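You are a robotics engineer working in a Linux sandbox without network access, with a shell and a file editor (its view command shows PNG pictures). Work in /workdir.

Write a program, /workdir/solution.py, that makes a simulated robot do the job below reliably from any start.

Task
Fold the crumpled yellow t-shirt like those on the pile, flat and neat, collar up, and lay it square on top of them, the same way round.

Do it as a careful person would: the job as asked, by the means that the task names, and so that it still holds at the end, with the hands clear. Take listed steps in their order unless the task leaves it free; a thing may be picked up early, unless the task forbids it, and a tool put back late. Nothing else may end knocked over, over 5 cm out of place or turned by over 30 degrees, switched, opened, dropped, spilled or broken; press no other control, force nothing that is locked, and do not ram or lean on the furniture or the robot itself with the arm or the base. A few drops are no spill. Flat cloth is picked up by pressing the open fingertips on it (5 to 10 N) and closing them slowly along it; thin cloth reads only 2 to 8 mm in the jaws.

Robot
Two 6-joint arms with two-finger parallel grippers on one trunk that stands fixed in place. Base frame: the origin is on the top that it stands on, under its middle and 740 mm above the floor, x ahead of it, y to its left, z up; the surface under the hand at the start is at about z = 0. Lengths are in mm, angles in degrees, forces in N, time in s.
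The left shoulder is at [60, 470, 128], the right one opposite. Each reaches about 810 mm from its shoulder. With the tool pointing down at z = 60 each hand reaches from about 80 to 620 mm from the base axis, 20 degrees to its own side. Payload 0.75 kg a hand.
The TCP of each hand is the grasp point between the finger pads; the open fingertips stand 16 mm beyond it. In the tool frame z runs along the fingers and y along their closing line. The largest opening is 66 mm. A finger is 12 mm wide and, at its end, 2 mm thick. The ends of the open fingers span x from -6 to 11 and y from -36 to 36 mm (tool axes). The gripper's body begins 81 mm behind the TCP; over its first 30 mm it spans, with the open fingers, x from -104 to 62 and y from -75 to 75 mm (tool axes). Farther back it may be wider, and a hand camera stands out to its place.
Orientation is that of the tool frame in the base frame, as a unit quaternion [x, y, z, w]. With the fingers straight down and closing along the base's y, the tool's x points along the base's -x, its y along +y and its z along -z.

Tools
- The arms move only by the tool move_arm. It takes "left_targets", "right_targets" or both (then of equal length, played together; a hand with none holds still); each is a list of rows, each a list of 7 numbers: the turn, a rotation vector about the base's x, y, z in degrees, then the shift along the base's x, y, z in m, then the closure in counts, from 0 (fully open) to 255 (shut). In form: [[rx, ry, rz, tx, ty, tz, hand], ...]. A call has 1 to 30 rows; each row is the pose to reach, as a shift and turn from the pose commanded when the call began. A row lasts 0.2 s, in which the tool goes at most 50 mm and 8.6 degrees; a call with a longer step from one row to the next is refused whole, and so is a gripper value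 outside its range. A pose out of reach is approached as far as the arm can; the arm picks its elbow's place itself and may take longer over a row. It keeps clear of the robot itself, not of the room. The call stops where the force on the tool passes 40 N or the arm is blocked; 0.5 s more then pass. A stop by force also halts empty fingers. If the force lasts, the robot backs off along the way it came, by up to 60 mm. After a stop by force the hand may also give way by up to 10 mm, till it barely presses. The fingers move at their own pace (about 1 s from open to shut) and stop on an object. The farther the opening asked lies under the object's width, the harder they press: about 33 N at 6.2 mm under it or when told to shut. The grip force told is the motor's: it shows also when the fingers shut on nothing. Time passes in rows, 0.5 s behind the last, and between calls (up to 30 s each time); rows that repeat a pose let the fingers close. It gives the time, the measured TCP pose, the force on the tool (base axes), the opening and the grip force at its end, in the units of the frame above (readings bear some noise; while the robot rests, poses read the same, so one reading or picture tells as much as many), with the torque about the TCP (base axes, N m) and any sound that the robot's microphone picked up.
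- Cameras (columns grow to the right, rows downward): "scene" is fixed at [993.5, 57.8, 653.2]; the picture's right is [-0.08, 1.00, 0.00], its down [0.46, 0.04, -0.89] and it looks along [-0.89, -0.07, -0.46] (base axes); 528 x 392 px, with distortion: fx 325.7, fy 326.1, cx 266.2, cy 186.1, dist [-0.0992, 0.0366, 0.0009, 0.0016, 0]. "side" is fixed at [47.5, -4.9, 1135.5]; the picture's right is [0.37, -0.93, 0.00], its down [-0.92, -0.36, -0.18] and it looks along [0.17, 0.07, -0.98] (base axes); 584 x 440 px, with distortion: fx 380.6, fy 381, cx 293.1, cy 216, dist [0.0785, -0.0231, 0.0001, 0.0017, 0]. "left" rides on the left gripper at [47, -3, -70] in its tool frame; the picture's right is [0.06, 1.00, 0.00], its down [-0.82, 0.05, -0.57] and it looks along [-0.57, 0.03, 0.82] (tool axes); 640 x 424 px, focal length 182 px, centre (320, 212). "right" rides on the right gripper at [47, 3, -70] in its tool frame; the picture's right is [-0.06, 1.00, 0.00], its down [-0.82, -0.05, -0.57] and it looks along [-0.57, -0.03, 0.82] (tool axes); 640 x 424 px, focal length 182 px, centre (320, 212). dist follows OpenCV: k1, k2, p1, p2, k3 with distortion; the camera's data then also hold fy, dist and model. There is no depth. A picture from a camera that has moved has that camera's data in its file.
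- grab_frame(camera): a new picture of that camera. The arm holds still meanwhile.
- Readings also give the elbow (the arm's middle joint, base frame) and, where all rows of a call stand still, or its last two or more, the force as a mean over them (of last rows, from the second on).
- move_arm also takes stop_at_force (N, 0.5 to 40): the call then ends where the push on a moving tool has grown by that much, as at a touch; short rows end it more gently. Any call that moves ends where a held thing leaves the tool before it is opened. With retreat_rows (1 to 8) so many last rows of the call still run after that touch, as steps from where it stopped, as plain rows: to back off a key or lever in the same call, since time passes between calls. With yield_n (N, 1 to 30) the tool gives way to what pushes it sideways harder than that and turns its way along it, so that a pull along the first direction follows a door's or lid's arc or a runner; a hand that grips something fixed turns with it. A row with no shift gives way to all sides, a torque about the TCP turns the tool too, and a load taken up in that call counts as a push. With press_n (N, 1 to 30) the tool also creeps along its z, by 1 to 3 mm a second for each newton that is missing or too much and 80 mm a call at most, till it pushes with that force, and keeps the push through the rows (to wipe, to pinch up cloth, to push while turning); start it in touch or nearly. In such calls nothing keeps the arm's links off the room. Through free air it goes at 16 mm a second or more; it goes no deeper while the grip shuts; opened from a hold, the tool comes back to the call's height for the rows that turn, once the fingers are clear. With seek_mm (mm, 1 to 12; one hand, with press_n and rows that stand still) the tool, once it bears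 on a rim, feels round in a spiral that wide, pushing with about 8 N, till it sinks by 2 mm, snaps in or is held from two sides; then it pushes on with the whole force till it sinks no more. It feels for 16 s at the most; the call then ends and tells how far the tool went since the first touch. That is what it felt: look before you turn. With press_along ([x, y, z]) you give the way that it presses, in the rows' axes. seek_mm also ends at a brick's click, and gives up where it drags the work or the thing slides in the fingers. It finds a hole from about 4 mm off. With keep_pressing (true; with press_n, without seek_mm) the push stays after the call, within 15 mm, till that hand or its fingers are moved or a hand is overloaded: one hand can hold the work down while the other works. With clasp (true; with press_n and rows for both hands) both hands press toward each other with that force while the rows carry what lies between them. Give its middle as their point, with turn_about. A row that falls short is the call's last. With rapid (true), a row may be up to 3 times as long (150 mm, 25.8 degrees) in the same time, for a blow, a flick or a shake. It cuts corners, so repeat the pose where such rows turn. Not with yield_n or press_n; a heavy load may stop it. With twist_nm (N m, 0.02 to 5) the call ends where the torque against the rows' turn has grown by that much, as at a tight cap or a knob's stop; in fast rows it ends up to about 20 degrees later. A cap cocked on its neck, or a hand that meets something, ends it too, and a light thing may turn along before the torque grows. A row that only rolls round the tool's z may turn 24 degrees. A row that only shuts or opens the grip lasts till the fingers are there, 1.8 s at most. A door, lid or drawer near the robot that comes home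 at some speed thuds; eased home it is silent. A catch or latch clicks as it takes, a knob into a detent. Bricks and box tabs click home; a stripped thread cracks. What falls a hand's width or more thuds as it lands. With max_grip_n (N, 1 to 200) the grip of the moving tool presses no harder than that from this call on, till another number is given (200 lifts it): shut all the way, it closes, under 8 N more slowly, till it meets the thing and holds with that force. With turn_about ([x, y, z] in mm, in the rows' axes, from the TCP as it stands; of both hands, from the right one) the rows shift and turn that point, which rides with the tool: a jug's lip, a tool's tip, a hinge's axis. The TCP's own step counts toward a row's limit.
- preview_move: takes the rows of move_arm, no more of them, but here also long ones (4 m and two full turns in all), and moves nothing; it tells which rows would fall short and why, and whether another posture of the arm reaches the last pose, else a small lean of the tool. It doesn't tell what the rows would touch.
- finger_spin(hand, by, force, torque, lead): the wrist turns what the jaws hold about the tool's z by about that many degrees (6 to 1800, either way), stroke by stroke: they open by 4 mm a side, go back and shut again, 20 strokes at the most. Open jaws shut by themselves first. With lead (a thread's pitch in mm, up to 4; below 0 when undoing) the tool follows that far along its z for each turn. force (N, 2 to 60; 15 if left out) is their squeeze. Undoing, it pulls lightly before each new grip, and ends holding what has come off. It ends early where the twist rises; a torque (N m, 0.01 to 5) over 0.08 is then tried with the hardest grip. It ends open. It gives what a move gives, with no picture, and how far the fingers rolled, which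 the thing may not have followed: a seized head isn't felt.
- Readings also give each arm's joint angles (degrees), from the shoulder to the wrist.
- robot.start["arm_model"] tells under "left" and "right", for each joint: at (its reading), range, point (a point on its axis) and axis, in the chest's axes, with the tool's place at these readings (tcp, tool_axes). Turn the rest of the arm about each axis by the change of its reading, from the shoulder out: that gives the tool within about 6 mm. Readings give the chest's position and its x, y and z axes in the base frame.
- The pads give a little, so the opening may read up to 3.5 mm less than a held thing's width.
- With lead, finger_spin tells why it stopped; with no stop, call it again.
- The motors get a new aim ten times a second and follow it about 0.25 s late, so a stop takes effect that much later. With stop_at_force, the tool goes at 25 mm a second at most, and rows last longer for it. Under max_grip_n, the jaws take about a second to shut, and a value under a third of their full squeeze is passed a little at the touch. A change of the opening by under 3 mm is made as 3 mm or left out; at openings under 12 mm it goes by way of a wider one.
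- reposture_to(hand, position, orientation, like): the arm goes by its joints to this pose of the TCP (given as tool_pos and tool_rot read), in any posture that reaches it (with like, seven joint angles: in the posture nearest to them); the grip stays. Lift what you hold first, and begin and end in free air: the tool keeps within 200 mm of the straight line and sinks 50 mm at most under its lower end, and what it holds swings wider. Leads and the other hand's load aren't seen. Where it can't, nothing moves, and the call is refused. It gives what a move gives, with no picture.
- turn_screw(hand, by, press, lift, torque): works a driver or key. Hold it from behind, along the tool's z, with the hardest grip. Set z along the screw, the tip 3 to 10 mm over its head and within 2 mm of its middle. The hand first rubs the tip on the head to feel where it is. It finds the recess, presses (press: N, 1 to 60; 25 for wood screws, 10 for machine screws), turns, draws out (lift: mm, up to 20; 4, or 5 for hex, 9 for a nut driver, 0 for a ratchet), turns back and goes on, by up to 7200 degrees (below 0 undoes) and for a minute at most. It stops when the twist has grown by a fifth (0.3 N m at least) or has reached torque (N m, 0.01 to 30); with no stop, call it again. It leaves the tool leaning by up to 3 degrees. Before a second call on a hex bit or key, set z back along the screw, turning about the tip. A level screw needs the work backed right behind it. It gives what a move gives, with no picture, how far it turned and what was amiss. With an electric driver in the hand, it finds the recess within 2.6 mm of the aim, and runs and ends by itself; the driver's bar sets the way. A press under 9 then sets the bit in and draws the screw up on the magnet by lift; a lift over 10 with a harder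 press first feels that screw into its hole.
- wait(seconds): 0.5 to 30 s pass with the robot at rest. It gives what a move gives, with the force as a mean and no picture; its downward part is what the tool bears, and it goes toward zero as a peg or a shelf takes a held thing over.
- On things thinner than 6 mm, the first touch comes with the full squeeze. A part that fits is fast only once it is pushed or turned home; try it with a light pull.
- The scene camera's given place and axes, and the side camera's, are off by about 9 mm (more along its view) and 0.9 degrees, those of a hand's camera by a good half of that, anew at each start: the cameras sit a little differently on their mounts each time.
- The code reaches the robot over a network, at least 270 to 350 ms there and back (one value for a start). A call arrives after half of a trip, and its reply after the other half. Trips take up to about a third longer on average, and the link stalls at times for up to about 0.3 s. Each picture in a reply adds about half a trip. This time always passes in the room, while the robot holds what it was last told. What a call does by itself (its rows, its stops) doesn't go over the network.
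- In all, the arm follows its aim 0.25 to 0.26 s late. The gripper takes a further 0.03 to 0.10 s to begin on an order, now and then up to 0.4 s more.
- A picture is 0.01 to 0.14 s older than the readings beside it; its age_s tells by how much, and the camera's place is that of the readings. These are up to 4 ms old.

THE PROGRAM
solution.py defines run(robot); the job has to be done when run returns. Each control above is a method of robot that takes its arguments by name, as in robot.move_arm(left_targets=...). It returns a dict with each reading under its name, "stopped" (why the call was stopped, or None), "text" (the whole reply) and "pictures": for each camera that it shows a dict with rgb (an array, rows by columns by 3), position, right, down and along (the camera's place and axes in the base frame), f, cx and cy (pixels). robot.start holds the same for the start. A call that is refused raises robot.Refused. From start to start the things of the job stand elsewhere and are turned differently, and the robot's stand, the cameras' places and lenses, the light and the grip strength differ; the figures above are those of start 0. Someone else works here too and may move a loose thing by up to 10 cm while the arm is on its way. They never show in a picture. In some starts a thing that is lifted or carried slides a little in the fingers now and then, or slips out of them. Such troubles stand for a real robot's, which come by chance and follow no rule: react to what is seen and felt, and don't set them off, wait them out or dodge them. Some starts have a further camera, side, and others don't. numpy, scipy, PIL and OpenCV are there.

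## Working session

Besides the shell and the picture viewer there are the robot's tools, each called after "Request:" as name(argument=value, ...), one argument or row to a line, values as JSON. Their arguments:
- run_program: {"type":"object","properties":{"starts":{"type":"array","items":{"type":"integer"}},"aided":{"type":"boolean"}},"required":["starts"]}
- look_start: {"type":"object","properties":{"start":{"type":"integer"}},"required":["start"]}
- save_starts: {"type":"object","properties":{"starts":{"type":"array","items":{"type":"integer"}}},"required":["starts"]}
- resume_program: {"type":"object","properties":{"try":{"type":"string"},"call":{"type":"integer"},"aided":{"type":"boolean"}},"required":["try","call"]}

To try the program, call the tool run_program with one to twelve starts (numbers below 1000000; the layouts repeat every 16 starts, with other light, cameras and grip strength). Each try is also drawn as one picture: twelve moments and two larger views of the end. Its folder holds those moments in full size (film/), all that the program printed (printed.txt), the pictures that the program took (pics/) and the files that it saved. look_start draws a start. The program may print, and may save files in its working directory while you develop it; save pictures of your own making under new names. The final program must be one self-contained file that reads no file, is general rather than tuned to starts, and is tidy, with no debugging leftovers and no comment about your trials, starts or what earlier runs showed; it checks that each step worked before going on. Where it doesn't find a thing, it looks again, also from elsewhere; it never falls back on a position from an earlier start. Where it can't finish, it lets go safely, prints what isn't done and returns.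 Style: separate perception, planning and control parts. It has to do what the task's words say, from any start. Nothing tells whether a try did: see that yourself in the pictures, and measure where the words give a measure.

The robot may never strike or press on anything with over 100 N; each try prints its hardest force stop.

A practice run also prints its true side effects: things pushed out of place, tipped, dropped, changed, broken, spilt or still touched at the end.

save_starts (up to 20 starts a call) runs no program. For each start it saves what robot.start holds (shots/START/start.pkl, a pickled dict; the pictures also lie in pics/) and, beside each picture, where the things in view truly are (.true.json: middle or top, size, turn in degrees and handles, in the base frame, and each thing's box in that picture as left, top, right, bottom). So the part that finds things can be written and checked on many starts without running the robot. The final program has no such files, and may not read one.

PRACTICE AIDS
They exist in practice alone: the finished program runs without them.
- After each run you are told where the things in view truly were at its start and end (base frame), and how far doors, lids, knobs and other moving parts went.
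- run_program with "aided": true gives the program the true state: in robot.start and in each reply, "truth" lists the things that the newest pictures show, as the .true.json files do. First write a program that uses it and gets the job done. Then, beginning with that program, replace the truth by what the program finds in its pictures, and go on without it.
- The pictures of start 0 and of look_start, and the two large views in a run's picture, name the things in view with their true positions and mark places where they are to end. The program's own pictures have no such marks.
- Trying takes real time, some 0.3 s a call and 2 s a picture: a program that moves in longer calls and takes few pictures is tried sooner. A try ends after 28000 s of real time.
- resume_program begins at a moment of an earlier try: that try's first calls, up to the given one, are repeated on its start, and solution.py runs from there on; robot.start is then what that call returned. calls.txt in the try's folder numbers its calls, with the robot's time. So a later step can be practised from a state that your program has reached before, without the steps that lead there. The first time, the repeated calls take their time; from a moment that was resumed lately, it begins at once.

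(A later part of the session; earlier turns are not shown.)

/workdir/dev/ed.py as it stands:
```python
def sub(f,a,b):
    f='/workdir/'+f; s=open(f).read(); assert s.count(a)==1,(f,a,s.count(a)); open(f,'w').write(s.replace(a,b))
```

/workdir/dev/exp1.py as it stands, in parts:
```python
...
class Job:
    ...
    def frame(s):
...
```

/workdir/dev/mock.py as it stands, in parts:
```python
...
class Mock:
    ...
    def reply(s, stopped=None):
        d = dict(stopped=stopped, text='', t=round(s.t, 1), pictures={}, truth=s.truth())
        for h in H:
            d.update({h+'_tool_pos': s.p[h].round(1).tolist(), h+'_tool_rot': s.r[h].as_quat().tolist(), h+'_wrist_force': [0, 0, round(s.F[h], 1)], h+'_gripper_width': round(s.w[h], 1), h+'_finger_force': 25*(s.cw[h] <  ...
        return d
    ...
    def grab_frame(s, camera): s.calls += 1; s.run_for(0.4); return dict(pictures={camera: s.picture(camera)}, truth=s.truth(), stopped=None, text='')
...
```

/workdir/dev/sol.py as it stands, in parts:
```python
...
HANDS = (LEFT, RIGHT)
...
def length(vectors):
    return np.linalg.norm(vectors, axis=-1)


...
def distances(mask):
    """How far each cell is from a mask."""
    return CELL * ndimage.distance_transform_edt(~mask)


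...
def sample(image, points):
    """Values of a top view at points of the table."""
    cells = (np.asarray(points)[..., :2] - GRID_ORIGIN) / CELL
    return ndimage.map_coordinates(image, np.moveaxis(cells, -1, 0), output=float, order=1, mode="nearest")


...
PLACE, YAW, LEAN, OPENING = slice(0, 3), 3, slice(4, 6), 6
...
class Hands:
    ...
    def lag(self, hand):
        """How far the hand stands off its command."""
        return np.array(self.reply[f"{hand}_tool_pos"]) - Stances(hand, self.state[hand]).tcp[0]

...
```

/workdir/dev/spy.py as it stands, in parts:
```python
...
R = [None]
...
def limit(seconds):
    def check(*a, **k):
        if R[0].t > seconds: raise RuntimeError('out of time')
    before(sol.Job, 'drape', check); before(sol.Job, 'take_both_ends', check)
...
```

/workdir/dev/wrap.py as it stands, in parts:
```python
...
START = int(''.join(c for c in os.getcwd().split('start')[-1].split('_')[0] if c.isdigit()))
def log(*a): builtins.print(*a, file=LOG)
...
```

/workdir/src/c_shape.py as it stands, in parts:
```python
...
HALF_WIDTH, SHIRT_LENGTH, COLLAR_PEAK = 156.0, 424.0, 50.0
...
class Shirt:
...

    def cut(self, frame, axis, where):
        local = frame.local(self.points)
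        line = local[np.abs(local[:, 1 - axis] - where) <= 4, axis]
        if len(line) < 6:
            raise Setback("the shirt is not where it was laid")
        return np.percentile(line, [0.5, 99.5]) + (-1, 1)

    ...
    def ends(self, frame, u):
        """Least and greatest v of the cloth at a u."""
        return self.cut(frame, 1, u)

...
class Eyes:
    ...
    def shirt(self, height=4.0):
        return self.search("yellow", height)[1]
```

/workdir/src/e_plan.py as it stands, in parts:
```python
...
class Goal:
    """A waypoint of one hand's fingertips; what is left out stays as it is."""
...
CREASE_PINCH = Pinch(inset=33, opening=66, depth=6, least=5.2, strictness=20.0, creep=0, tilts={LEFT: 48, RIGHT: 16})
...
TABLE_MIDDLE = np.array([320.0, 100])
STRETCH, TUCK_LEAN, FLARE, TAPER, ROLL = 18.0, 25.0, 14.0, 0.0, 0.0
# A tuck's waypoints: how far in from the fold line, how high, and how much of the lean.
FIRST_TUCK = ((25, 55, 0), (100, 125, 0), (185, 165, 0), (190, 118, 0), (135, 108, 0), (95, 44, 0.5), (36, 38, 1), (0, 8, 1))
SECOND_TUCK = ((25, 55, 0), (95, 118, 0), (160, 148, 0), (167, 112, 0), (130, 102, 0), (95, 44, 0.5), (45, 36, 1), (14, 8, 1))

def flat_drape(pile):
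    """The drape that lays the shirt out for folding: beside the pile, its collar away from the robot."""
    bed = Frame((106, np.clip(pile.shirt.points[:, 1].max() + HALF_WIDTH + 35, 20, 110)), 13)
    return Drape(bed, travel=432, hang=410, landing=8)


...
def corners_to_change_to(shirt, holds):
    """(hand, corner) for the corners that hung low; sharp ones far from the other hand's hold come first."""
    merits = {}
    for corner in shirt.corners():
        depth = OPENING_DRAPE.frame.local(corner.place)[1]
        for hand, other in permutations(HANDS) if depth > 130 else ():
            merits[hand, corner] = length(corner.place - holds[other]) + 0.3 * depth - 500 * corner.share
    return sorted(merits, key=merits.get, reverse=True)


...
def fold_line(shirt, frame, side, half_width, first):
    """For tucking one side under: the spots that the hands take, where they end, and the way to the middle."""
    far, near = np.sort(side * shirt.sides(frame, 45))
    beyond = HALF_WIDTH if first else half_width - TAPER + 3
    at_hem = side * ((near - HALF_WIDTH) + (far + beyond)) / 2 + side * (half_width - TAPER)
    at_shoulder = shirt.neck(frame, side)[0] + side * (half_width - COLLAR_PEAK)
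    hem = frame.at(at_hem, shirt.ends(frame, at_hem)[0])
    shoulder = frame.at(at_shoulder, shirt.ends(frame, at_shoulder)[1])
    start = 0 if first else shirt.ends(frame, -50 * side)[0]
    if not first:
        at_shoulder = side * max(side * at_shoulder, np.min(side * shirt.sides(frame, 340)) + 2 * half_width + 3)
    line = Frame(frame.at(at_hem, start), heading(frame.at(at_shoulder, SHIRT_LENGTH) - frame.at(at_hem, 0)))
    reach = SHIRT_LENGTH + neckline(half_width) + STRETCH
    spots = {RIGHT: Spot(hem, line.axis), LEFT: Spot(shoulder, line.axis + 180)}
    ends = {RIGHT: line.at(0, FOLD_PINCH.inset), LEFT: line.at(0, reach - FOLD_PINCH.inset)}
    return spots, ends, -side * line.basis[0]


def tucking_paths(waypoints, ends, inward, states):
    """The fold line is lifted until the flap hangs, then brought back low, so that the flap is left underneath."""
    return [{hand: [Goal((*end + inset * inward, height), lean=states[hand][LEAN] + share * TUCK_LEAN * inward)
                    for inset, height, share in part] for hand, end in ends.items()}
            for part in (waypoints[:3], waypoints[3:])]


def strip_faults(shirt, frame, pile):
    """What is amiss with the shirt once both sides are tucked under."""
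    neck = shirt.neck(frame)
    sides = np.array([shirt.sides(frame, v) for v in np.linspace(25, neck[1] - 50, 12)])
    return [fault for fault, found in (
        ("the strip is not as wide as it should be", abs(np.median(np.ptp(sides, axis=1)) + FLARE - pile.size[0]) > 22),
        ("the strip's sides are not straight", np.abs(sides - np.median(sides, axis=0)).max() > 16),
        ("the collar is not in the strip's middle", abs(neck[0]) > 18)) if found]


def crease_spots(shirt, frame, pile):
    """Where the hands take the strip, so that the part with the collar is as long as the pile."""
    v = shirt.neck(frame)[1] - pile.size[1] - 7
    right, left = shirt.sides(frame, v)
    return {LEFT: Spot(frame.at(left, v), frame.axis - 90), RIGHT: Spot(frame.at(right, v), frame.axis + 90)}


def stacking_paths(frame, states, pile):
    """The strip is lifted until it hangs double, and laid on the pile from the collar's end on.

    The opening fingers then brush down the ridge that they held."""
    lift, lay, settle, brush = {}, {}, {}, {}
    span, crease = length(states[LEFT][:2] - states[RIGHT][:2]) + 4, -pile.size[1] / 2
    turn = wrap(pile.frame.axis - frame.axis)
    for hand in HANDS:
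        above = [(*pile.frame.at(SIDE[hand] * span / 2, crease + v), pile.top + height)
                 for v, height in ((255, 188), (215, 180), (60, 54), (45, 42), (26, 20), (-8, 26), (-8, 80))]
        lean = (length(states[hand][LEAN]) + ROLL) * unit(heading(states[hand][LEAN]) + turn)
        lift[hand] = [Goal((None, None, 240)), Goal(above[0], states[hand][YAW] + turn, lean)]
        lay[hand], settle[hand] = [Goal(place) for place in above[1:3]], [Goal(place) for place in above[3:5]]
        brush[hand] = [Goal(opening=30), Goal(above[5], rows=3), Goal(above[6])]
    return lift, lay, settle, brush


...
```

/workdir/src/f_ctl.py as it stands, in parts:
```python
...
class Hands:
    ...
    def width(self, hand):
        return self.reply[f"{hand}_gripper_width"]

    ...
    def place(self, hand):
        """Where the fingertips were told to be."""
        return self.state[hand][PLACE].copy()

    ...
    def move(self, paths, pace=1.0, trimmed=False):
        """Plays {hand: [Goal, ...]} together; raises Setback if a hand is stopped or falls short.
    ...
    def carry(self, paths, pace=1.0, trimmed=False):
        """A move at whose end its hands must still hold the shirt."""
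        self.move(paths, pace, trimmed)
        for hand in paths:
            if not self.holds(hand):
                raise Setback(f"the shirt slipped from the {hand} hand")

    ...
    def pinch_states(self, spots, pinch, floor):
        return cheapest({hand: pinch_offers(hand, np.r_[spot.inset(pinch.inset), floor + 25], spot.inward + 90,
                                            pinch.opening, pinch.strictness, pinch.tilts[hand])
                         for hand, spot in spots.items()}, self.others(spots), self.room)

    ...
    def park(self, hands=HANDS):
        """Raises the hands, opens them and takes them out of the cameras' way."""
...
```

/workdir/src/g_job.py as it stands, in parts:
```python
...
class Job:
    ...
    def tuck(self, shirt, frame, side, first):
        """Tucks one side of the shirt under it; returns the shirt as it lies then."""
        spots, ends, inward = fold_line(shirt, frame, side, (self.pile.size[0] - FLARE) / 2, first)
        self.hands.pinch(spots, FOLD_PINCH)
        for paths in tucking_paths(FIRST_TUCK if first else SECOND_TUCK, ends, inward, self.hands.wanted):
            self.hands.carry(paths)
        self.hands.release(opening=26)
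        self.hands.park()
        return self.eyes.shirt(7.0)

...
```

View /workdir/view/a.png

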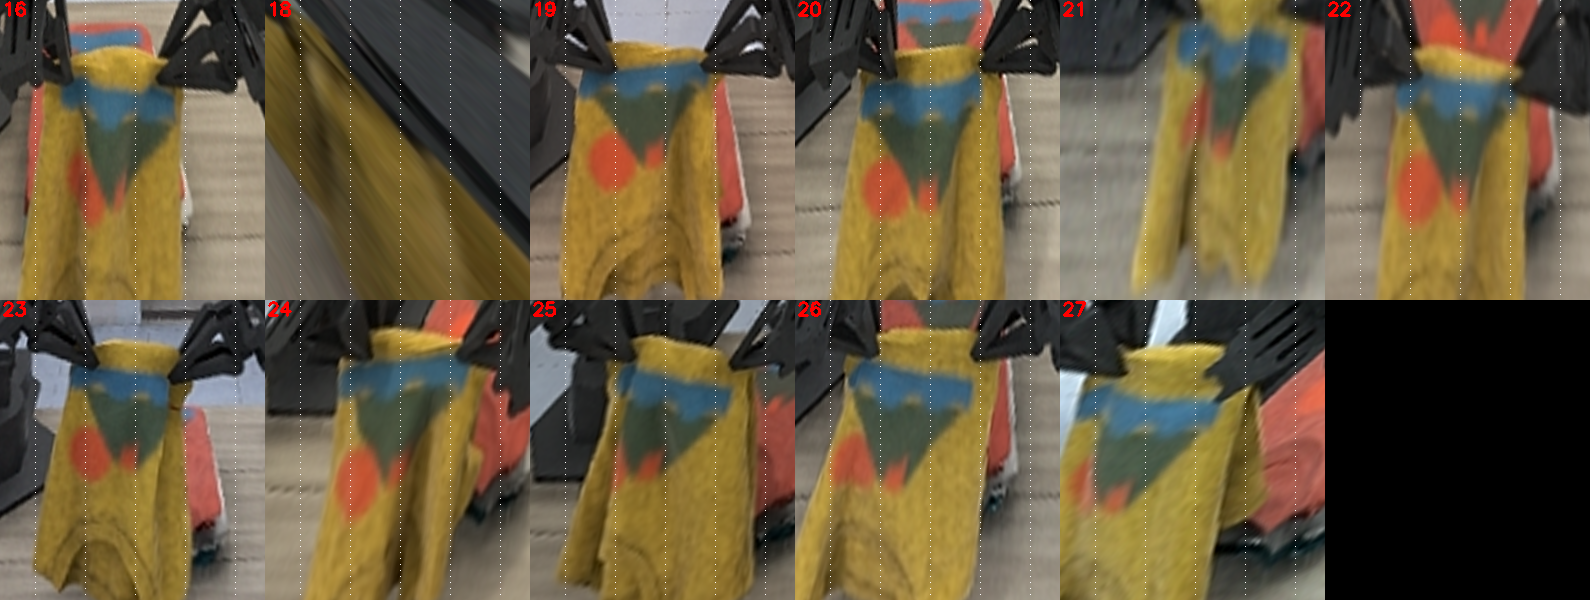

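View /workdir/view/b-c.png

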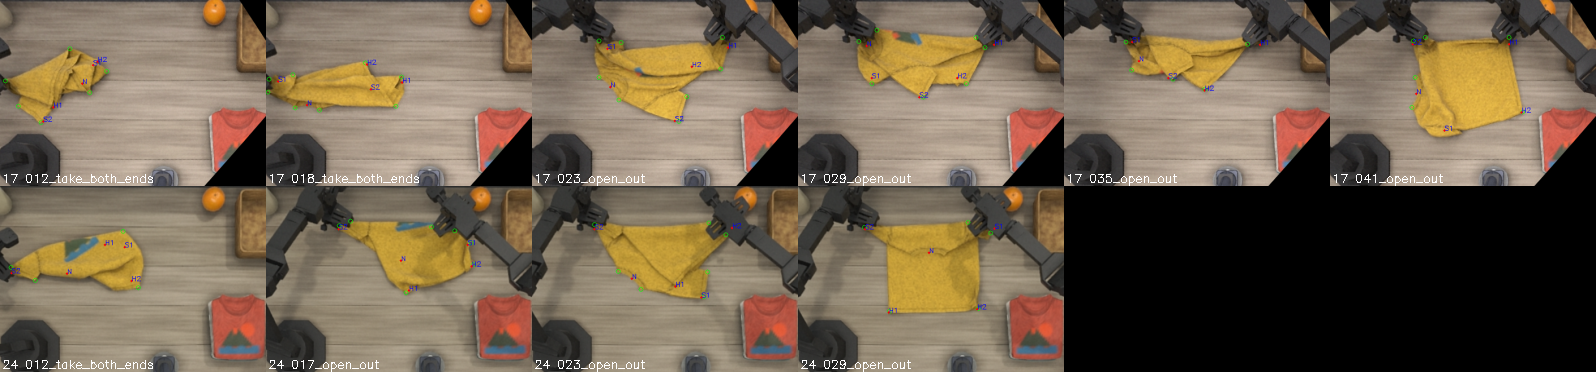

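```bash
cd /workdir && python3 - <<'E'
import sys; sys.path.insert(0,'dev')
from ed import sub
s=open('src/e_plan.py').read()
a=s.index('STRETCH, TUCK_LEAN, FLARE, TAPER'); b=s.index('\n\n\ndef flat_drape')
open('src/e_plan.py','w').write(s[:a]+'''STRETCH, TUCK_LEAN, FLARE, TAPER, ROLL_IN = 18.0, 25.0, 10.0, 3.0, 7.0
LANDING = ((255, 188), (215, 180), (60, 54), (45, 42), (26, 20))'''+s[b:])
s=open('src/e_plan.py').read()
a=s.index('def tucking_paths'); b=s.index('\n\n\ndef strip_faults')
open('src/e_plan.py','w').write(s[:a]+'''def tucking_paths(ends, inward, states):
    """The fold line is lifted until the flap hangs, then brought back low, so that the flap is left underneath."""
    lift, lay = {}, {}
    for hand, end in ends.items():
        lift[hand] = [Goal((*end + inset * inward, height)) for inset, height in ((25, 55), (100, 125), (185, 165))]
        lay[hand] = [Goal((*end + inset * inward, height), lean=states[hand][LEAN] + share * TUCK_LEAN * inward)
                     for inset, height, share in ((190, 118, 0), (135, 108, 0), (95, 44, 0.5), (36, 38, 1), (0, 8, 1))]
    return lift, lay'''+s[b:])
sub('src/g_job.py','tucking_paths(FIRST_TUCK if first else SECOND_TUCK, ends, inward,','tucking_paths(ends, inward,')
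sub('src/e_plan.py','''    beyond = HALF_WIDTH if first else half_width - TAPER + 3
''','''    beyond = HALF_WIDTH if first else half_width + ROLL_IN - TAPER + 3
    half_width += ROLL_IN * first
''')
sub('src/e_plan.py','+ 2 * half_width + 3)','+ 2 * half_width + ROLL_IN)')
sub('src/e_plan.py','((255, 188), (215, 180), (60, 54), (45, 42), (26, 20), (-8, 26), (-8, 80))]','(*LANDING, (-8, 26), (-8, 80))]')
sub('src/e_plan.py','(length(states[hand][LEAN]) + ROLL) *','length(states[hand][LEAN]) *')
sub('src/e_plan.py','''    merits = {}
    for corner in shirt.corners():''','''    merits = {}
    for corner in shirt.corners_off_collar():''')
sub('src/c_shape.py','''    def cut(self, frame, axis, where):''','''    def corners_off_collar(self):
        """The tips without the collar's peaks, between which the outline dips as the neckline does."""
        corners, outside = self.corners(), distances(self.mask)
        peaks = [first for first, second in permutations(corners, 2)
                 if abs(length(first.place - second.place) - 2 * COLLAR_PEAK) < 14
                 and 4 < sample(outside, [(first.place + second.place) / 2])[0] < 16]
        return [corner for corner in corners if corner not in peaks]

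    def cut(self, frame, axis, where):''')
E
python3 dev/build.py
cat > dev/v15.py <<'E'
import sys; sys.path.insert(0, '/workdir/dev')
from spy import *
import json
limit(125)
sol.STRICT_ATTEMPTS, sol.LENIENT_ATTEMPTS = 0, 1
K = (START-16) % 12
DEPTH, COMB = (6, 13, 20)[K % 3], K // 3 != 1
if COMB: sol.LANDING = ((300, 150), (280, 105), (225, 30), (100, 26), (26, 22))
log('VARIANT depth', DEPTH, 'comb', COMB)
def pics(*names):
    for n in names: R[0].grab_frame(camera=n)
def stack(job, shirt, frame):
    H = job.hands
    tell = lambda n: log(n, *[(H.state[h][:6], H.lag(h), np.array(H.reply[h+'_wrist_force']), H.width(h)) for h in HANDS])
    states = H.pinch_states(crease_spots(shirt, frame, job.pile), CREASE_PINCH._replace(inset=28), 0)
    H.move({h: [Goal((None, None, max(H.place(h)[2], 85))), Goal((*s[:2], 85), s[YAW], s[LEAN], 66), Goal((None, None, 30), rows=2)] for h, s in states.items()}, pace=2)
    tell('HOVER'); pics('left', 'right')
    aims = {h: s[:2] - 0.8*np.clip(H.lag(h)[:2], -8, 8) for h, s in states.items()}
    H.move({h: [Goal((*a, -DEPTH), rows=3), Goal(rows=2)] for h, a in aims.items()}); tell('PRESS'); pics('left', 'right', 'side')
    H.move({h: [Goal(opening=0), Goal((*a, 15))] for h, a in aims.items()}); tell('SHUT'); pics('left', 'right', 'side')
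    json.dump({'frame': [*frame.origin, frame.axis], 'states': {h: list(s) for h, s in states.items()}}, open('crease.json', 'w'))
    lift, lay, settle, brush = stacking_paths(frame, H.wanted, job.pile)
    H.carry(lift); tell('HUNG'); pics('scene')
    H.carry(lay, trimmed=True); tell('LOW'); pics('scene', 'side')
    H.carry(settle, trimmed=True); tell('LAID'); pics('side')
    H.move(brush, trimmed=True)
    H.park(); pics('scene')
sol.Job.stack = stack
E
timeout 550 python3 dev/mock.py 2 dev/v15.py "flat=(330,100,10,True)" 2>&1 | tail -2; grep -v '^  #' mock/m_start2/log.txt | tail -11 | sed 's/array//g; s/  */ /g; s/\.//g' | cut -c1-170; cp dev/v15.py solution.py
```

```text
The shirt lies folded on the pile.
mock 2 sim 123 real 87
PILE red [ 133 -252] 11 [179 215] 64
HOVER (([286, 125, 30, -80, 8, -47]), ([-0, 0, 1]), ([0, 0, 0]), npfloat64(660)) (([308, 3, 30, 100, -3, 16]), ([ 0, -0, 1]), ([0, 0, 0]), npfloat64(660))
PRESS (([286, 125, -13, -80, 8, -42]), ([ 0, 0, 17]), ([ 0, 0, 34]), npfloat64(660)) (([308, 3, -13, 100, -3, 16]), ([ 0, 0, 16]), ([ 0, 0, 32]), npfloat64(660))
SHUT (([286, 125, 15, -80, 8, -47]), ([-0, 0, -0]), ([0, 0, 0]), 110) (([308, 3, 15, 100, -3, 16]), ([ 0, 0, -0]), ([0, 0, 0]), 90)
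HUNG (([ 324, -184, 214, -89, 1, -53]), ([-0, 1, 0]), ([0, 0, 0]), 110) (([ 326, -313, 214, 91, -0, 16]), ([-0, 1, 0]), ([0, 0, 0]), 90)
LOW (([ 249, -186, 94, -89, 1, -48]), ([1, 0, 1]), ([0, 0, 0]), 110) (([ 251, -315, 94, 91, -0, 16]), ([1, 0, 1]), ([0, 0, 0]), 90)
LAID (([ 49, -189, 85, -89, -9, -48]), ([ 1, -0, 0]), ([0, 0, 0]), 110) (([ 52, -318, 85, 91, -0, 16]), ([1, 0, 0]), ([0, 0, 0]), 90)
PILE yellow [ 116 -247] 57 [198 223] 80
RESULT [ 5 -16] 5 [198 223] 089 neck [ 10 118] rise 17 []
ATTEMPT []
END []
```

```bash
cd /workdir; cat solution.py; wc -l src/*.py
```

```text
import sys; sys.path.insert(0, '/workdir/dev')
from spy import *
import json
limit(125)
sol.STRICT_ATTEMPTS, sol.LENIENT_ATTEMPTS = 0, 1
K = (START-16) % 12
DEPTH, COMB = (6, 13, 20)[K % 3], K // 3 != 1
if COMB: sol.LANDING = ((300, 150), (280, 105), (225, 30), (100, 26), (26, 22))
log('VARIANT depth', DEPTH, 'comb', COMB)
def pics(*names):
    for n in names: R[0].grab_frame(camera=n)
def stack(job, shirt, frame):
    H = job.hands
    tell = lambda n: log(n, *[(H.state[h][:6], H.lag(h), np.array(H.reply[h+'_wrist_force']), H.width(h)) for h in HANDS])
    states = H.pinch_states(crease_spots(shirt, frame, job.pile), CREASE_PINCH._replace(inset=28), 0)
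    H.move({h: [Goal((None, None, max(H.place(h)[2], 85))), Goal((*s[:2], 85), s[YAW], s[LEAN], 66), Goal((None, None, 30), rows=2)] for h, s in states.items()}, pace=2)
    tell('HOVER'); pics('left', 'right')
    aims = {h: s[:2] - 0.8*np.clip(H.lag(h)[:2], -8, 8) for h, s in states.items()}
    H.move({h: [Goal((*a, -DEPTH), rows=3), Goal(rows=2)] for h, a in aims.items()}); tell('PRESS'); pics('left', 'right', 'side')
    H.move({h: [Goal(opening=0), Goal((*a, 15))] for h, a in aims.items()}); tell('SHUT'); pics('left', 'right', 'side')
    json.dump({'frame': [*frame.origin, frame.axis], 'states': {h: list(s) for h, s in states.items()}}, open('crease.json', 'w'))
    lift, lay, settle, brush = stacking_paths(frame, H.wanted, job.pile)
    H.carry(lift); tell('HUNG'); pics('scene')
    H.carry(lay, trimmed=True); tell('LOW'); pics('scene', 'side')
    H.carry(settle, trimmed=True); tell('LAID'); pics('side')
    H.move(brush, trimmed=True)
    H.park(); pics('scene')
sol.Job.stack = stack
   64 src/a_head.py
  180 src/b_see.py
  220 src/c_shape.py
  109 src/d_arm.py
  198 src/e_plan.py
  171 src/f_ctl.py
  168 src/g_job.py
 1110 total
```

Request:
run_program(
  starts=[16,17,18,19,20,21,22,23,24,25,26,27],
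  aided=true,
)

```text
start 16: the program ran to its end; ended at 149 s after 68 calls; force stops 0; side effects: none; picture: runs/015_start16/film.png
truly, at the start (base frame, mm): yellow t-shirt middle [162.0, 74.0, 22.0], its own corners (two of the hem, then the upper outer ends) [[109.0, 58.0, 3.0], [167.0, 79.0, 2.0], [186.0, 8.0, 1.0], [135.0, 194.0, 2.0]], the middle of its top edge [213.0, 102.0, 2.0], 22% lying open; flat washing basket middle [485.0, -390.0, 38.0], turned 0.0 degrees; folded red t-shirt middle [135.0, -251.0, 52.0], turned -90.0 degrees; folded white t-shirt middle [143.0, -245.0, 31.0], turned -89.0 degrees; orange middle [575.0, -170.0, 35.0], turned -90.0 degrees; folded teal t-shirt middle [135.0, -253.0, 10.0], turned -91.0 degrees; mug middle [565.0, 590.0, 48.0], turned 110.0 degrees
truly, at the end (base frame, mm): yellow t-shirt middle [132.0, -265.0, 76.0], its own corners (two of the hem, then the upper outer ends) [[233.0, -210.0, 72.0], [249.0, -302.0, 61.0], [180.0, -209.0, 73.0], [162.0, -316.0, 77.0]], the middle of its top edge [235.0, -283.0, 70.0], 26% lying open; flat washing basket middle [485.0, -390.0, 38.0], turned 0.0 degrees; mug middle [565.0, 590.0, 48.0], turned 110.0 degrees; folded red t-shirt middle [112.0, -255.0, 52.0], turned -91.0 degrees; folded white t-shirt middle [143.0, -245.0, 31.0], turned -89.0 degrees; folded teal t-shirt middle [135.0, -254.0, 10.0], turned -91.0 degrees
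The shirt lies folded on the pile.

start 17: the program ran to its end; ended at 138 s after 51 calls; force stops 0; side effects: none; picture: runs/015_start17/film.png
truly, at the start (base frame, mm): yellow t-shirt middle [198.0, 61.0, 22.0], its own corners (two of the hem, then the upper outer ends) [[147.0, 39.0, 3.0], [203.0, 66.0, 2.0], [229.0, -2.0, 1.0], [158.0, 177.0, 2.0]], the middle of its top edge [245.0, 94.0, 2.0], 22% lying open; folded red t-shirt middle [135.0, -251.0, 52.0], turned -90.0 degrees; folded white t-shirt middle [143.0, -245.0, 31.0], turned -89.0 degrees; folded teal t-shirt middle [135.0, -253.0, 10.0], turned -91.0 degrees; orange middle [575.0, -170.0, 35.0], turned -90.0 degrees
truly, at the end (base frame, mm): yellow t-shirt middle [312.0, 67.0, 19.0], its own corners (two of the hem, then the upper outer ends) [[293.0, 336.0, 2.0], [368.0, 183.0, 1.0], [335.0, -118.0, 1.0], [274.0, 76.0, 1.0]], the middle of its top edge [298.0, -106.0, 25.0], 29% lying open; flat washing basket middle [485.0, -390.0, 38.0], turned 0.0 degrees; mug middle [565.0, 590.0, 48.0], turned 110.0 degrees; folded red t-shirt middle [135.0, -256.0, 52.0], turned -91.0 degrees; folded white t-shirt middle [143.0, -248.0, 31.0], turned -90.0 degrees; folded teal t-shirt middle [135.0, -255.0, 10.0], turned -92.0 degrees
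Not done: the shirt is not folded and stacked; out of time

start 18: the program ran to its end; ended at 145 s after 70 calls; force stops 0; side effects: tee pile was pushed out of place; picture: runs/015_start18/film.png
truly, at the start (base frame, mm): yellow t-shirt middle [161.0, 77.0, 22.0], its own corners (two of the hem, then the upper outer ends) [[105.0, 74.0, 3.0], [167.0, 81.0, 2.0], [168.0, 7.0, 1.0], [162.0, 200.0, 2.0]], the middle of its top edge [216.0, 93.0, 2.0], 22% lying open; flat washing basket middle [485.0, -390.0, 38.0], turned 0.0 degrees; folded red t-shirt middle [135.0, -251.0, 52.0], turned -90.0 degrees; folded white t-shirt middle [143.0, -245.0, 31.0], turned -89.0 degrees; orange middle [575.0, -170.0, 35.0], turned -90.0 degrees; folded teal t-shirt middle [135.0, -253.0, 10.0], turned -91.0 degrees
truly, at the end (base frame, mm): yellow t-shirt middle [133.0, -258.0, 70.0], its own corners (two of the hem, then the upper outer ends) [[199.0, -207.0, 52.0], [202.0, -333.0, 55.0], [205.0, -245.0, 48.0], [194.0, -276.0, 63.0]], the middle of its top edge [235.0, -246.0, 33.0], 28% lying open; flat washing basket middle [485.0, -390.0, 38.0], turned 0.0 degrees; mug middle [565.0, 590.0, 48.0], turned 110.0 degrees; folded white t-shirt middle [121.0, -242.0, 31.0], turned -86.0 degrees; folded teal t-shirt middle [122.0, -250.0, 10.0], turned -89.0 degrees; folded red t-shirt middle [56.0, -265.0, 52.0], turned -78.0 degrees
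Not done: the shirt is not the pile's size

start 19: the program ran to its end; ended at 150 s after 68 calls; force stops 0; side effects: none; picture: runs/015_start19/film.png
truly, at the start (base frame, mm): yellow t-shirt middle [145.0, 144.0, 22.0], its own corners (two of the hem, then the upper outer ends) [[89.0, 143.0, 3.0], [151.0, 148.0, 2.0], [150.0, 74.0, 1.0], [150.0, 267.0, 2.0]], the middle of its top edge [201.0, 158.0, 2.0], 22% lying open; flat washing basket middle [485.0, -390.0, 38.0], turned 0.0 degrees; folded red t-shirt middle [135.0, -251.0, 52.0], turned -90.0 degrees; folded white t-shirt middle [143.0, -245.0, 31.0], turned -89.0 degrees; orange middle [575.0, -170.0, 35.0], turned -90.0 degrees; folded teal t-shirt middle [135.0, -253.0, 10.0], turned -91.0 degrees; mug middle [565.0, 590.0, 48.0], turned 110.0 degrees
truly, at the end (base frame, mm): yellow t-shirt middle [132.0, -258.0, 77.0], its own corners (two of the hem, then the upper outer ends) [[256.0, -186.0, 75.0], [226.0, -304.0, 68.0], [176.0, -232.0, 67.0], [203.0, -273.0, 78.0]], the middle of its top edge [237.0, -264.0, 70.0], 27% lying open; flat washing basket middle [485.0, -390.0, 38.0], turned 0.0 degrees; mug middle [565.0, 590.0, 48.0], turned 110.0 degrees; folded red t-shirt middle [134.0, -256.0, 52.0], turned -91.0 degrees; folded white t-shirt middle [143.0, -246.0, 31.0], turned -89.0 degrees; folded teal t-shirt middle [135.0, -254.0, 10.0], turned -91.0 degrees
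Not done: the shirt is not square

start 20: the program ran to its end; ended at 141 s after 62 calls; force stops 0; side effects: none; picture: runs/015_start20/film.png
truly, at the start (base frame, mm): yellow t-shirt middle [217.0, 75.0, 22.0], its own corners (two of the hem, then the upper outer ends) [[162.0, 74.0, 3.0], [224.0, 79.0, 2.0], [223.0, 5.0, 1.0], [224.0, 198.0, 2.0]], the middle of its top edge [274.0, 89.0, 2.0], 22% lying open; flat washing basket middle [485.0, -390.0, 38.0], turned 0.0 degrees; folded red t-shirt middle [135.0, -251.0, 52.0], turned -90.0 degrees; folded white t-shirt middle [143.0, -245.0, 31.0], turned -89.0 degrees; orange middle [575.0, -170.0, 35.0], turned -90.0 degrees; folded teal t-shirt middle [135.0, -253.0, 10.0], turned -91.0 degrees
truly, at the end (base frame, mm): yellow t-shirt middle [321.0, 135.0, 30.0], its own corners (two of the hem, then the upper outer ends) [[260.0, 105.0, 7.0], [305.0, 138.0, 1.0], [307.0, 200.0, 26.0], [346.0, 105.0, 23.0]], the middle of its top edge [355.0, 121.0, 1.0], 15% lying open; flat washing basket middle [485.0, -390.0, 38.0], turned 0.0 degrees; mug middle [565.0, 590.0, 48.0], turned 110.0 degrees; folded red t-shirt middle [135.0, -251.0, 52.0], turned -90.0 degrees; folded white t-shirt middle [143.0, -245.0, 31.0], turned -89.0 degrees; folded teal t-shirt middle [135.0, -253.0, 10.0], turned -91.0 degrees
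Not done: the shirt is not folded and stacked; the shirt slipped from the left hand

start 21: the program ran to its end; ended at 136 s after 68 calls; force stops 0; side effects: none; picture: runs/015_start21/film.png
truly, at the start (base frame, mm): yellow t-shirt middle [184.0, 84.0, 22.0], its own corners (two of the hem, then the upper outer ends) [[137.0, 54.0, 3.0], [187.0, 90.0, 2.0], [225.0, 27.0, 1.0], [125.0, 192.0, 2.0]], the middle of its top edge [225.0, 125.0, 2.0], 22% lying open; flat washing basket middle [485.0, -390.0, 38.0], turned 0.0 degrees; folded red t-shirt middle [135.0, -251.0, 52.0], turned -90.0 degrees; folded white t-shirt middle [143.0, -245.0, 31.0], turned -89.0 degrees; orange middle [575.0, -170.0, 35.0], turned -90.0 degrees; folded teal t-shirt middle [135.0, -253.0, 10.0], turned -91.0 degrees
truly, at the end (base frame, mm): yellow t-shirt middle [143.0, -260.0, 76.0], its own corners (two of the hem, then the upper outer ends) [[211.0, -173.0, 65.0], [228.0, -352.0, 34.0], [249.0, -276.0, 62.0], [200.0, -275.0, 73.0]], the middle of its top edge [259.0, -244.0, 58.0], 31% lying open; flat washing basket middle [485.0, -390.0, 38.0], turned 0.0 degrees; mug middle [565.0, 590.0, 48.0], turned 110.0 degrees; folded red t-shirt middle [135.0, -251.0, 52.0], turned -90.0 degrees; folded white t-shirt middle [143.0, -245.0, 31.0], turned -89.0 degrees; folded teal t-shirt middle [135.0, -253.0, 10.0], turned -91.0 degrees
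Not done: the shirt is not the pile's size; the shirt's edges are off the pile's; the shirt is not square

start 22: the program ran to its end; ended at 138 s after 68 calls; force stops 0; side effects: none; picture: runs/015_start22/film.png
truly, at the start (base frame, mm): yellow t-shirt middle [166.0, 82.0, 22.0], its own corners (two of the hem, then the upper outer ends) [[111.0, 82.0, 3.0], [172.0, 86.0, 2.0], [171.0, 12.0, 1.0], [174.0, 205.0, 2.0]], the middle of its top edge [223.0, 95.0, 2.0], 22% lying open; flat washing basket middle [485.0, -390.0, 38.0], turned 0.0 degrees; folded red t-shirt middle [135.0, -251.0, 52.0], turned -90.0 degrees; folded white t-shirt middle [143.0, -245.0, 31.0], turned -89.0 degrees; orange middle [575.0, -170.0, 35.0], turned -90.0 degrees; mug middle [565.0, 590.0, 48.0], turned 110.0 degrees; folded teal t-shirt middle [135.0, -253.0, 10.0], turned -91.0 degrees
truly, at the end (base frame, mm): yellow t-shirt middle [143.0, -275.0, 72.0], its own corners (two of the hem, then the upper outer ends) [[265.0, -188.0, 71.0], [227.0, -346.0, 61.0], [189.0, -251.0, 69.0], [228.0, -295.0, 70.0]], the middle of its top edge [239.0, -303.0, 66.0], 28% lying open; flat washing basket middle [485.0, -390.0, 38.0], turned 0.0 degrees; mug middle [565.0, 590.0, 48.0], turned 110.0 degrees; folded red t-shirt middle [109.0, -265.0, 52.0], turned -85.0 degrees; folded white t-shirt middle [143.0, -245.0, 31.0], turned -89.0 degrees; folded teal t-shirt middle [135.0, -253.0, 10.0], turned -91.0 degrees
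Not done: the shirt is not the pile's size; the shirt's edges are off the pile's; the shirt is not square; the collar is not in the middle

start 23: the program ran to its end; ended at 144 s after 68 calls; force stops 0; side effects: none; picture: runs/015_start23/film.png
truly, at the start (base frame, mm): yellow t-shirt middle [106.0, 149.0, 22.0], its own corners (two of the hem, then the upper outer ends) [[52.0, 139.0, 3.0], [112.0, 153.0, 2.0], [123.0, 81.0, 1.0], [92.0, 271.0, 2.0]], the middle of its top edge [159.0, 171.0, 2.0], 22% lying open; flat washing basket middle [485.0, -390.0, 38.0], turned 0.0 degrees; mug middle [565.0, 590.0, 48.0], turned 110.0 degrees; folded red t-shirt middle [135.0, -251.0, 52.0], turned -90.0 degrees; folded white t-shirt middle [143.0, -245.0, 31.0], turned -89.0 degrees; orange middle [575.0, -170.0, 35.0], turned -90.0 degrees; folded teal t-shirt middle [135.0, -253.0, 10.0], turned -91.0 degrees
truly, at the end (base frame, mm): yellow t-shirt middle [121.0, -266.0, 73.0], its own corners (two of the hem, then the upper outer ends) [[211.0, -227.0, 63.0], [212.0, -303.0, 60.0], [173.0, -239.0, 68.0], [182.0, -295.0, 76.0]], the middle of its top edge [225.0, -269.0, 45.0], 28% lying open; flat washing basket middle [485.0, -390.0, 38.0], turned 0.0 degrees; mug middle [565.0, 590.0, 48.0], turned 110.0 degrees; folded white t-shirt middle [141.0, -246.0, 31.0], turned -89.0 degrees; folded red t-shirt middle [82.0, -261.0, 52.0], turned -89.0 degrees; folded teal t-shirt middle [134.0, -254.0, 10.0], turned -91.0 degrees
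The shirt lies folded on the pile.

start 24: the program ran to its end; ended at 141 s after 68 calls; force stops 0; side effects: none; picture: runs/015_start24/film.png
truly, at the start (base frame, mm): yellow t-shirt middle [178.0, 84.0, 22.0], its own corners (two of the hem, then the upper outer ends) [[140.0, 44.0, 3.0], [180.0, 91.0, 2.0], [232.0, 39.0, 1.0], [95.0, 175.0, 2.0]], the middle of its top edge [208.0, 134.0, 2.0], 22% lying open; flat washing basket middle [485.0, -390.0, 38.0], turned 0.0 degrees; folded red t-shirt middle [135.0, -251.0, 52.0], turned -90.0 degrees; folded white t-shirt middle [143.0, -245.0, 31.0], turned -89.0 degrees; orange middle [575.0, -170.0, 35.0], turned -90.0 degrees; folded teal t-shirt middle [135.0, -253.0, 10.0], turned -91.0 degrees; mug middle [565.0, 590.0, 48.0], turned 110.0 degrees
truly, at the end (base frame, mm): yellow t-shirt middle [142.0, -253.0, 73.0], its own corners (two of the hem, then the upper outer ends) [[229.0, -177.0, 61.0], [219.0, -335.0, 50.0], [203.0, -226.0, 69.0], [207.0, -266.0, 72.0]], the middle of its top edge [237.0, -252.0, 44.0], 28% lying open; flat washing basket middle [485.0, -390.0, 38.0], turned 0.0 degrees; mug middle [565.0, 590.0, 48.0], turned 110.0 degrees; folded red t-shirt middle [93.0, -253.0, 52.0], turned -87.0 degrees; folded white t-shirt middle [125.0, -244.0, 31.0], turned -87.0 degrees; folded teal t-shirt middle [127.0, -252.0, 10.0], turned -90.0 degrees
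Not done: the shirt is not the pile's size

start 25: the program ran to its end; ended at 140 s after 60 calls; force stops 0; side effects: none; picture: runs/015_start25/film.png
truly, at the start (base frame, mm): yellow t-shirt middle [158.0, 151.0, 22.0], its own corners (two of the hem, then the upper outer ends) [[105.0, 134.0, 3.0], [163.0, 156.0, 2.0], [182.0, 85.0, 1.0], [130.0, 270.0, 2.0]], the middle of its top edge [208.0, 179.0, 2.0], 22% lying open; flat washing basket middle [485.0, -390.0, 38.0], turned 0.0 degrees; mug middle [565.0, 590.0, 48.0], turned 110.0 degrees; folded red t-shirt middle [135.0, -251.0, 52.0], turned -90.0 degrees; folded white t-shirt middle [143.0, -245.0, 31.0], turned -89.0 degrees; orange middle [575.0, -170.0, 35.0], turned -90.0 degrees; folded teal t-shirt middle [135.0, -253.0, 10.0], turned -91.0 degrees
truly, at the end (base frame, mm): yellow t-shirt middle [316.0, 128.0, 38.0], its own corners (two of the hem, then the upper outer ends) [[230.0, 68.0, 2.0], [347.0, 74.0, 2.0], [315.0, 169.0, 19.0], [338.0, 124.0, 13.0]], the middle of its top edge [388.0, 135.0, 9.0], 15% lying open; flat washing basket middle [485.0, -390.0, 38.0], turned 0.0 degrees; mug middle [565.0, 590.0, 48.0], turned 110.0 degrees; folded red t-shirt middle [135.0, -254.0, 52.0], turned -90.0 degrees; folded white t-shirt middle [143.0, -245.0, 31.0], turned -89.0 degrees; folded teal t-shirt middle [135.0, -254.0, 10.0], turned -91.0 degrees
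Not done: the shirt is not folded and stacked; the shirt slipped from the left hand

start 26: the program ran to its end; ended at 139 s after 68 calls; force stops 0; side effects: none; picture: runs/015_start26/film.png
truly, at the start (base frame, mm): yellow t-shirt middle [180.0, 98.0, 22.0], its own corners (two of the hem, then the upper outer ends) [[125.0, 89.0, 3.0], [185.0, 102.0, 2.0], [195.0, 29.0, 1.0], [169.0, 220.0, 2.0]], the middle of its top edge [234.0, 119.0, 2.0], 22% lying open; flat washing basket middle [485.0, -390.0, 38.0], turned 0.0 degrees; mug middle [565.0, 590.0, 48.0], turned 110.0 degrees; folded red t-shirt middle [135.0, -251.0, 52.0], turned -90.0 degrees; folded white t-shirt middle [143.0, -245.0, 31.0], turned -89.0 degrees; orange middle [575.0, -170.0, 35.0], turned -90.0 degrees; folded teal t-shirt middle [135.0, -253.0, 10.0], turned -91.0 degrees
truly, at the end (base frame, mm): yellow t-shirt middle [136.0, -250.0, 69.0], its own corners (two of the hem, then the upper outer ends) [[208.0, -177.0, 49.0], [226.0, -306.0, 44.0], [184.0, -238.0, 58.0], [214.0, -257.0, 48.0]], the middle of its top edge [234.0, -272.0, 35.0], 29% lying open; flat washing basket middle [485.0, -390.0, 38.0], turned 0.0 degrees; mug middle [565.0, 590.0, 48.0], turned 110.0 degrees; folded white t-shirt middle [113.0, -241.0, 31.0], turned -83.0 degrees; folded red t-shirt middle [54.0, -261.0, 52.0], turned -81.0 degrees
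Not done: the shirt is not the pile's size

start 27: the program ran to its end; ended at 164 s after 76 calls; force stops 0; side effects: tee pile was pushed out of place; picture: runs/015_start27/film.png
truly, at the start (base frame, mm): yellow t-shirt middle [204.0, 130.0, 22.0], its own corners (two of the hem, then the upper outer ends) [[151.0, 112.0, 3.0], [208.0, 135.0, 2.0], [229.0, 64.0, 1.0], [173.0, 249.0, 2.0]], the middle of its top edge [253.0, 159.0, 2.0], 22% lying open; folded red t-shirt middle [135.0, -251.0, 52.0], turned -90.0 degrees; folded white t-shirt middle [143.0, -245.0, 31.0], turned -89.0 degrees; mug middle [565.0, 590.0, 48.0], turned 110.0 degrees; folded teal t-shirt middle [135.0, -253.0, 10.0], turned -91.0 degrees; orange middle [575.0, -170.0, 35.0], turned -90.0 degrees
truly, at the end (base frame, mm): yellow t-shirt middle [122.0, -253.0, 68.0], its own corners (two of the hem, then the upper outer ends) [[200.0, -183.0, 48.0], [205.0, -283.0, 51.0], [182.0, -251.0, 49.0], [192.0, -246.0, 52.0]], the middle of its top edge [233.0, -245.0, 36.0], 30% lying open; flat washing basket middle [485.0, -390.0, 38.0], turned 0.0 degrees; mug middle [565.0, 590.0, 48.0], turned 110.0 degrees; folded white t-shirt middle [117.0, -237.0, 31.0], turned -84.0 degrees; folded teal t-shirt middle [121.0, -247.0, 10.0], turned -88.0 degrees; folded red t-shirt middle [36.0, -267.0, 52.0], turned -74.0 degrees
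Not done: the shirt is not the pile's size
```

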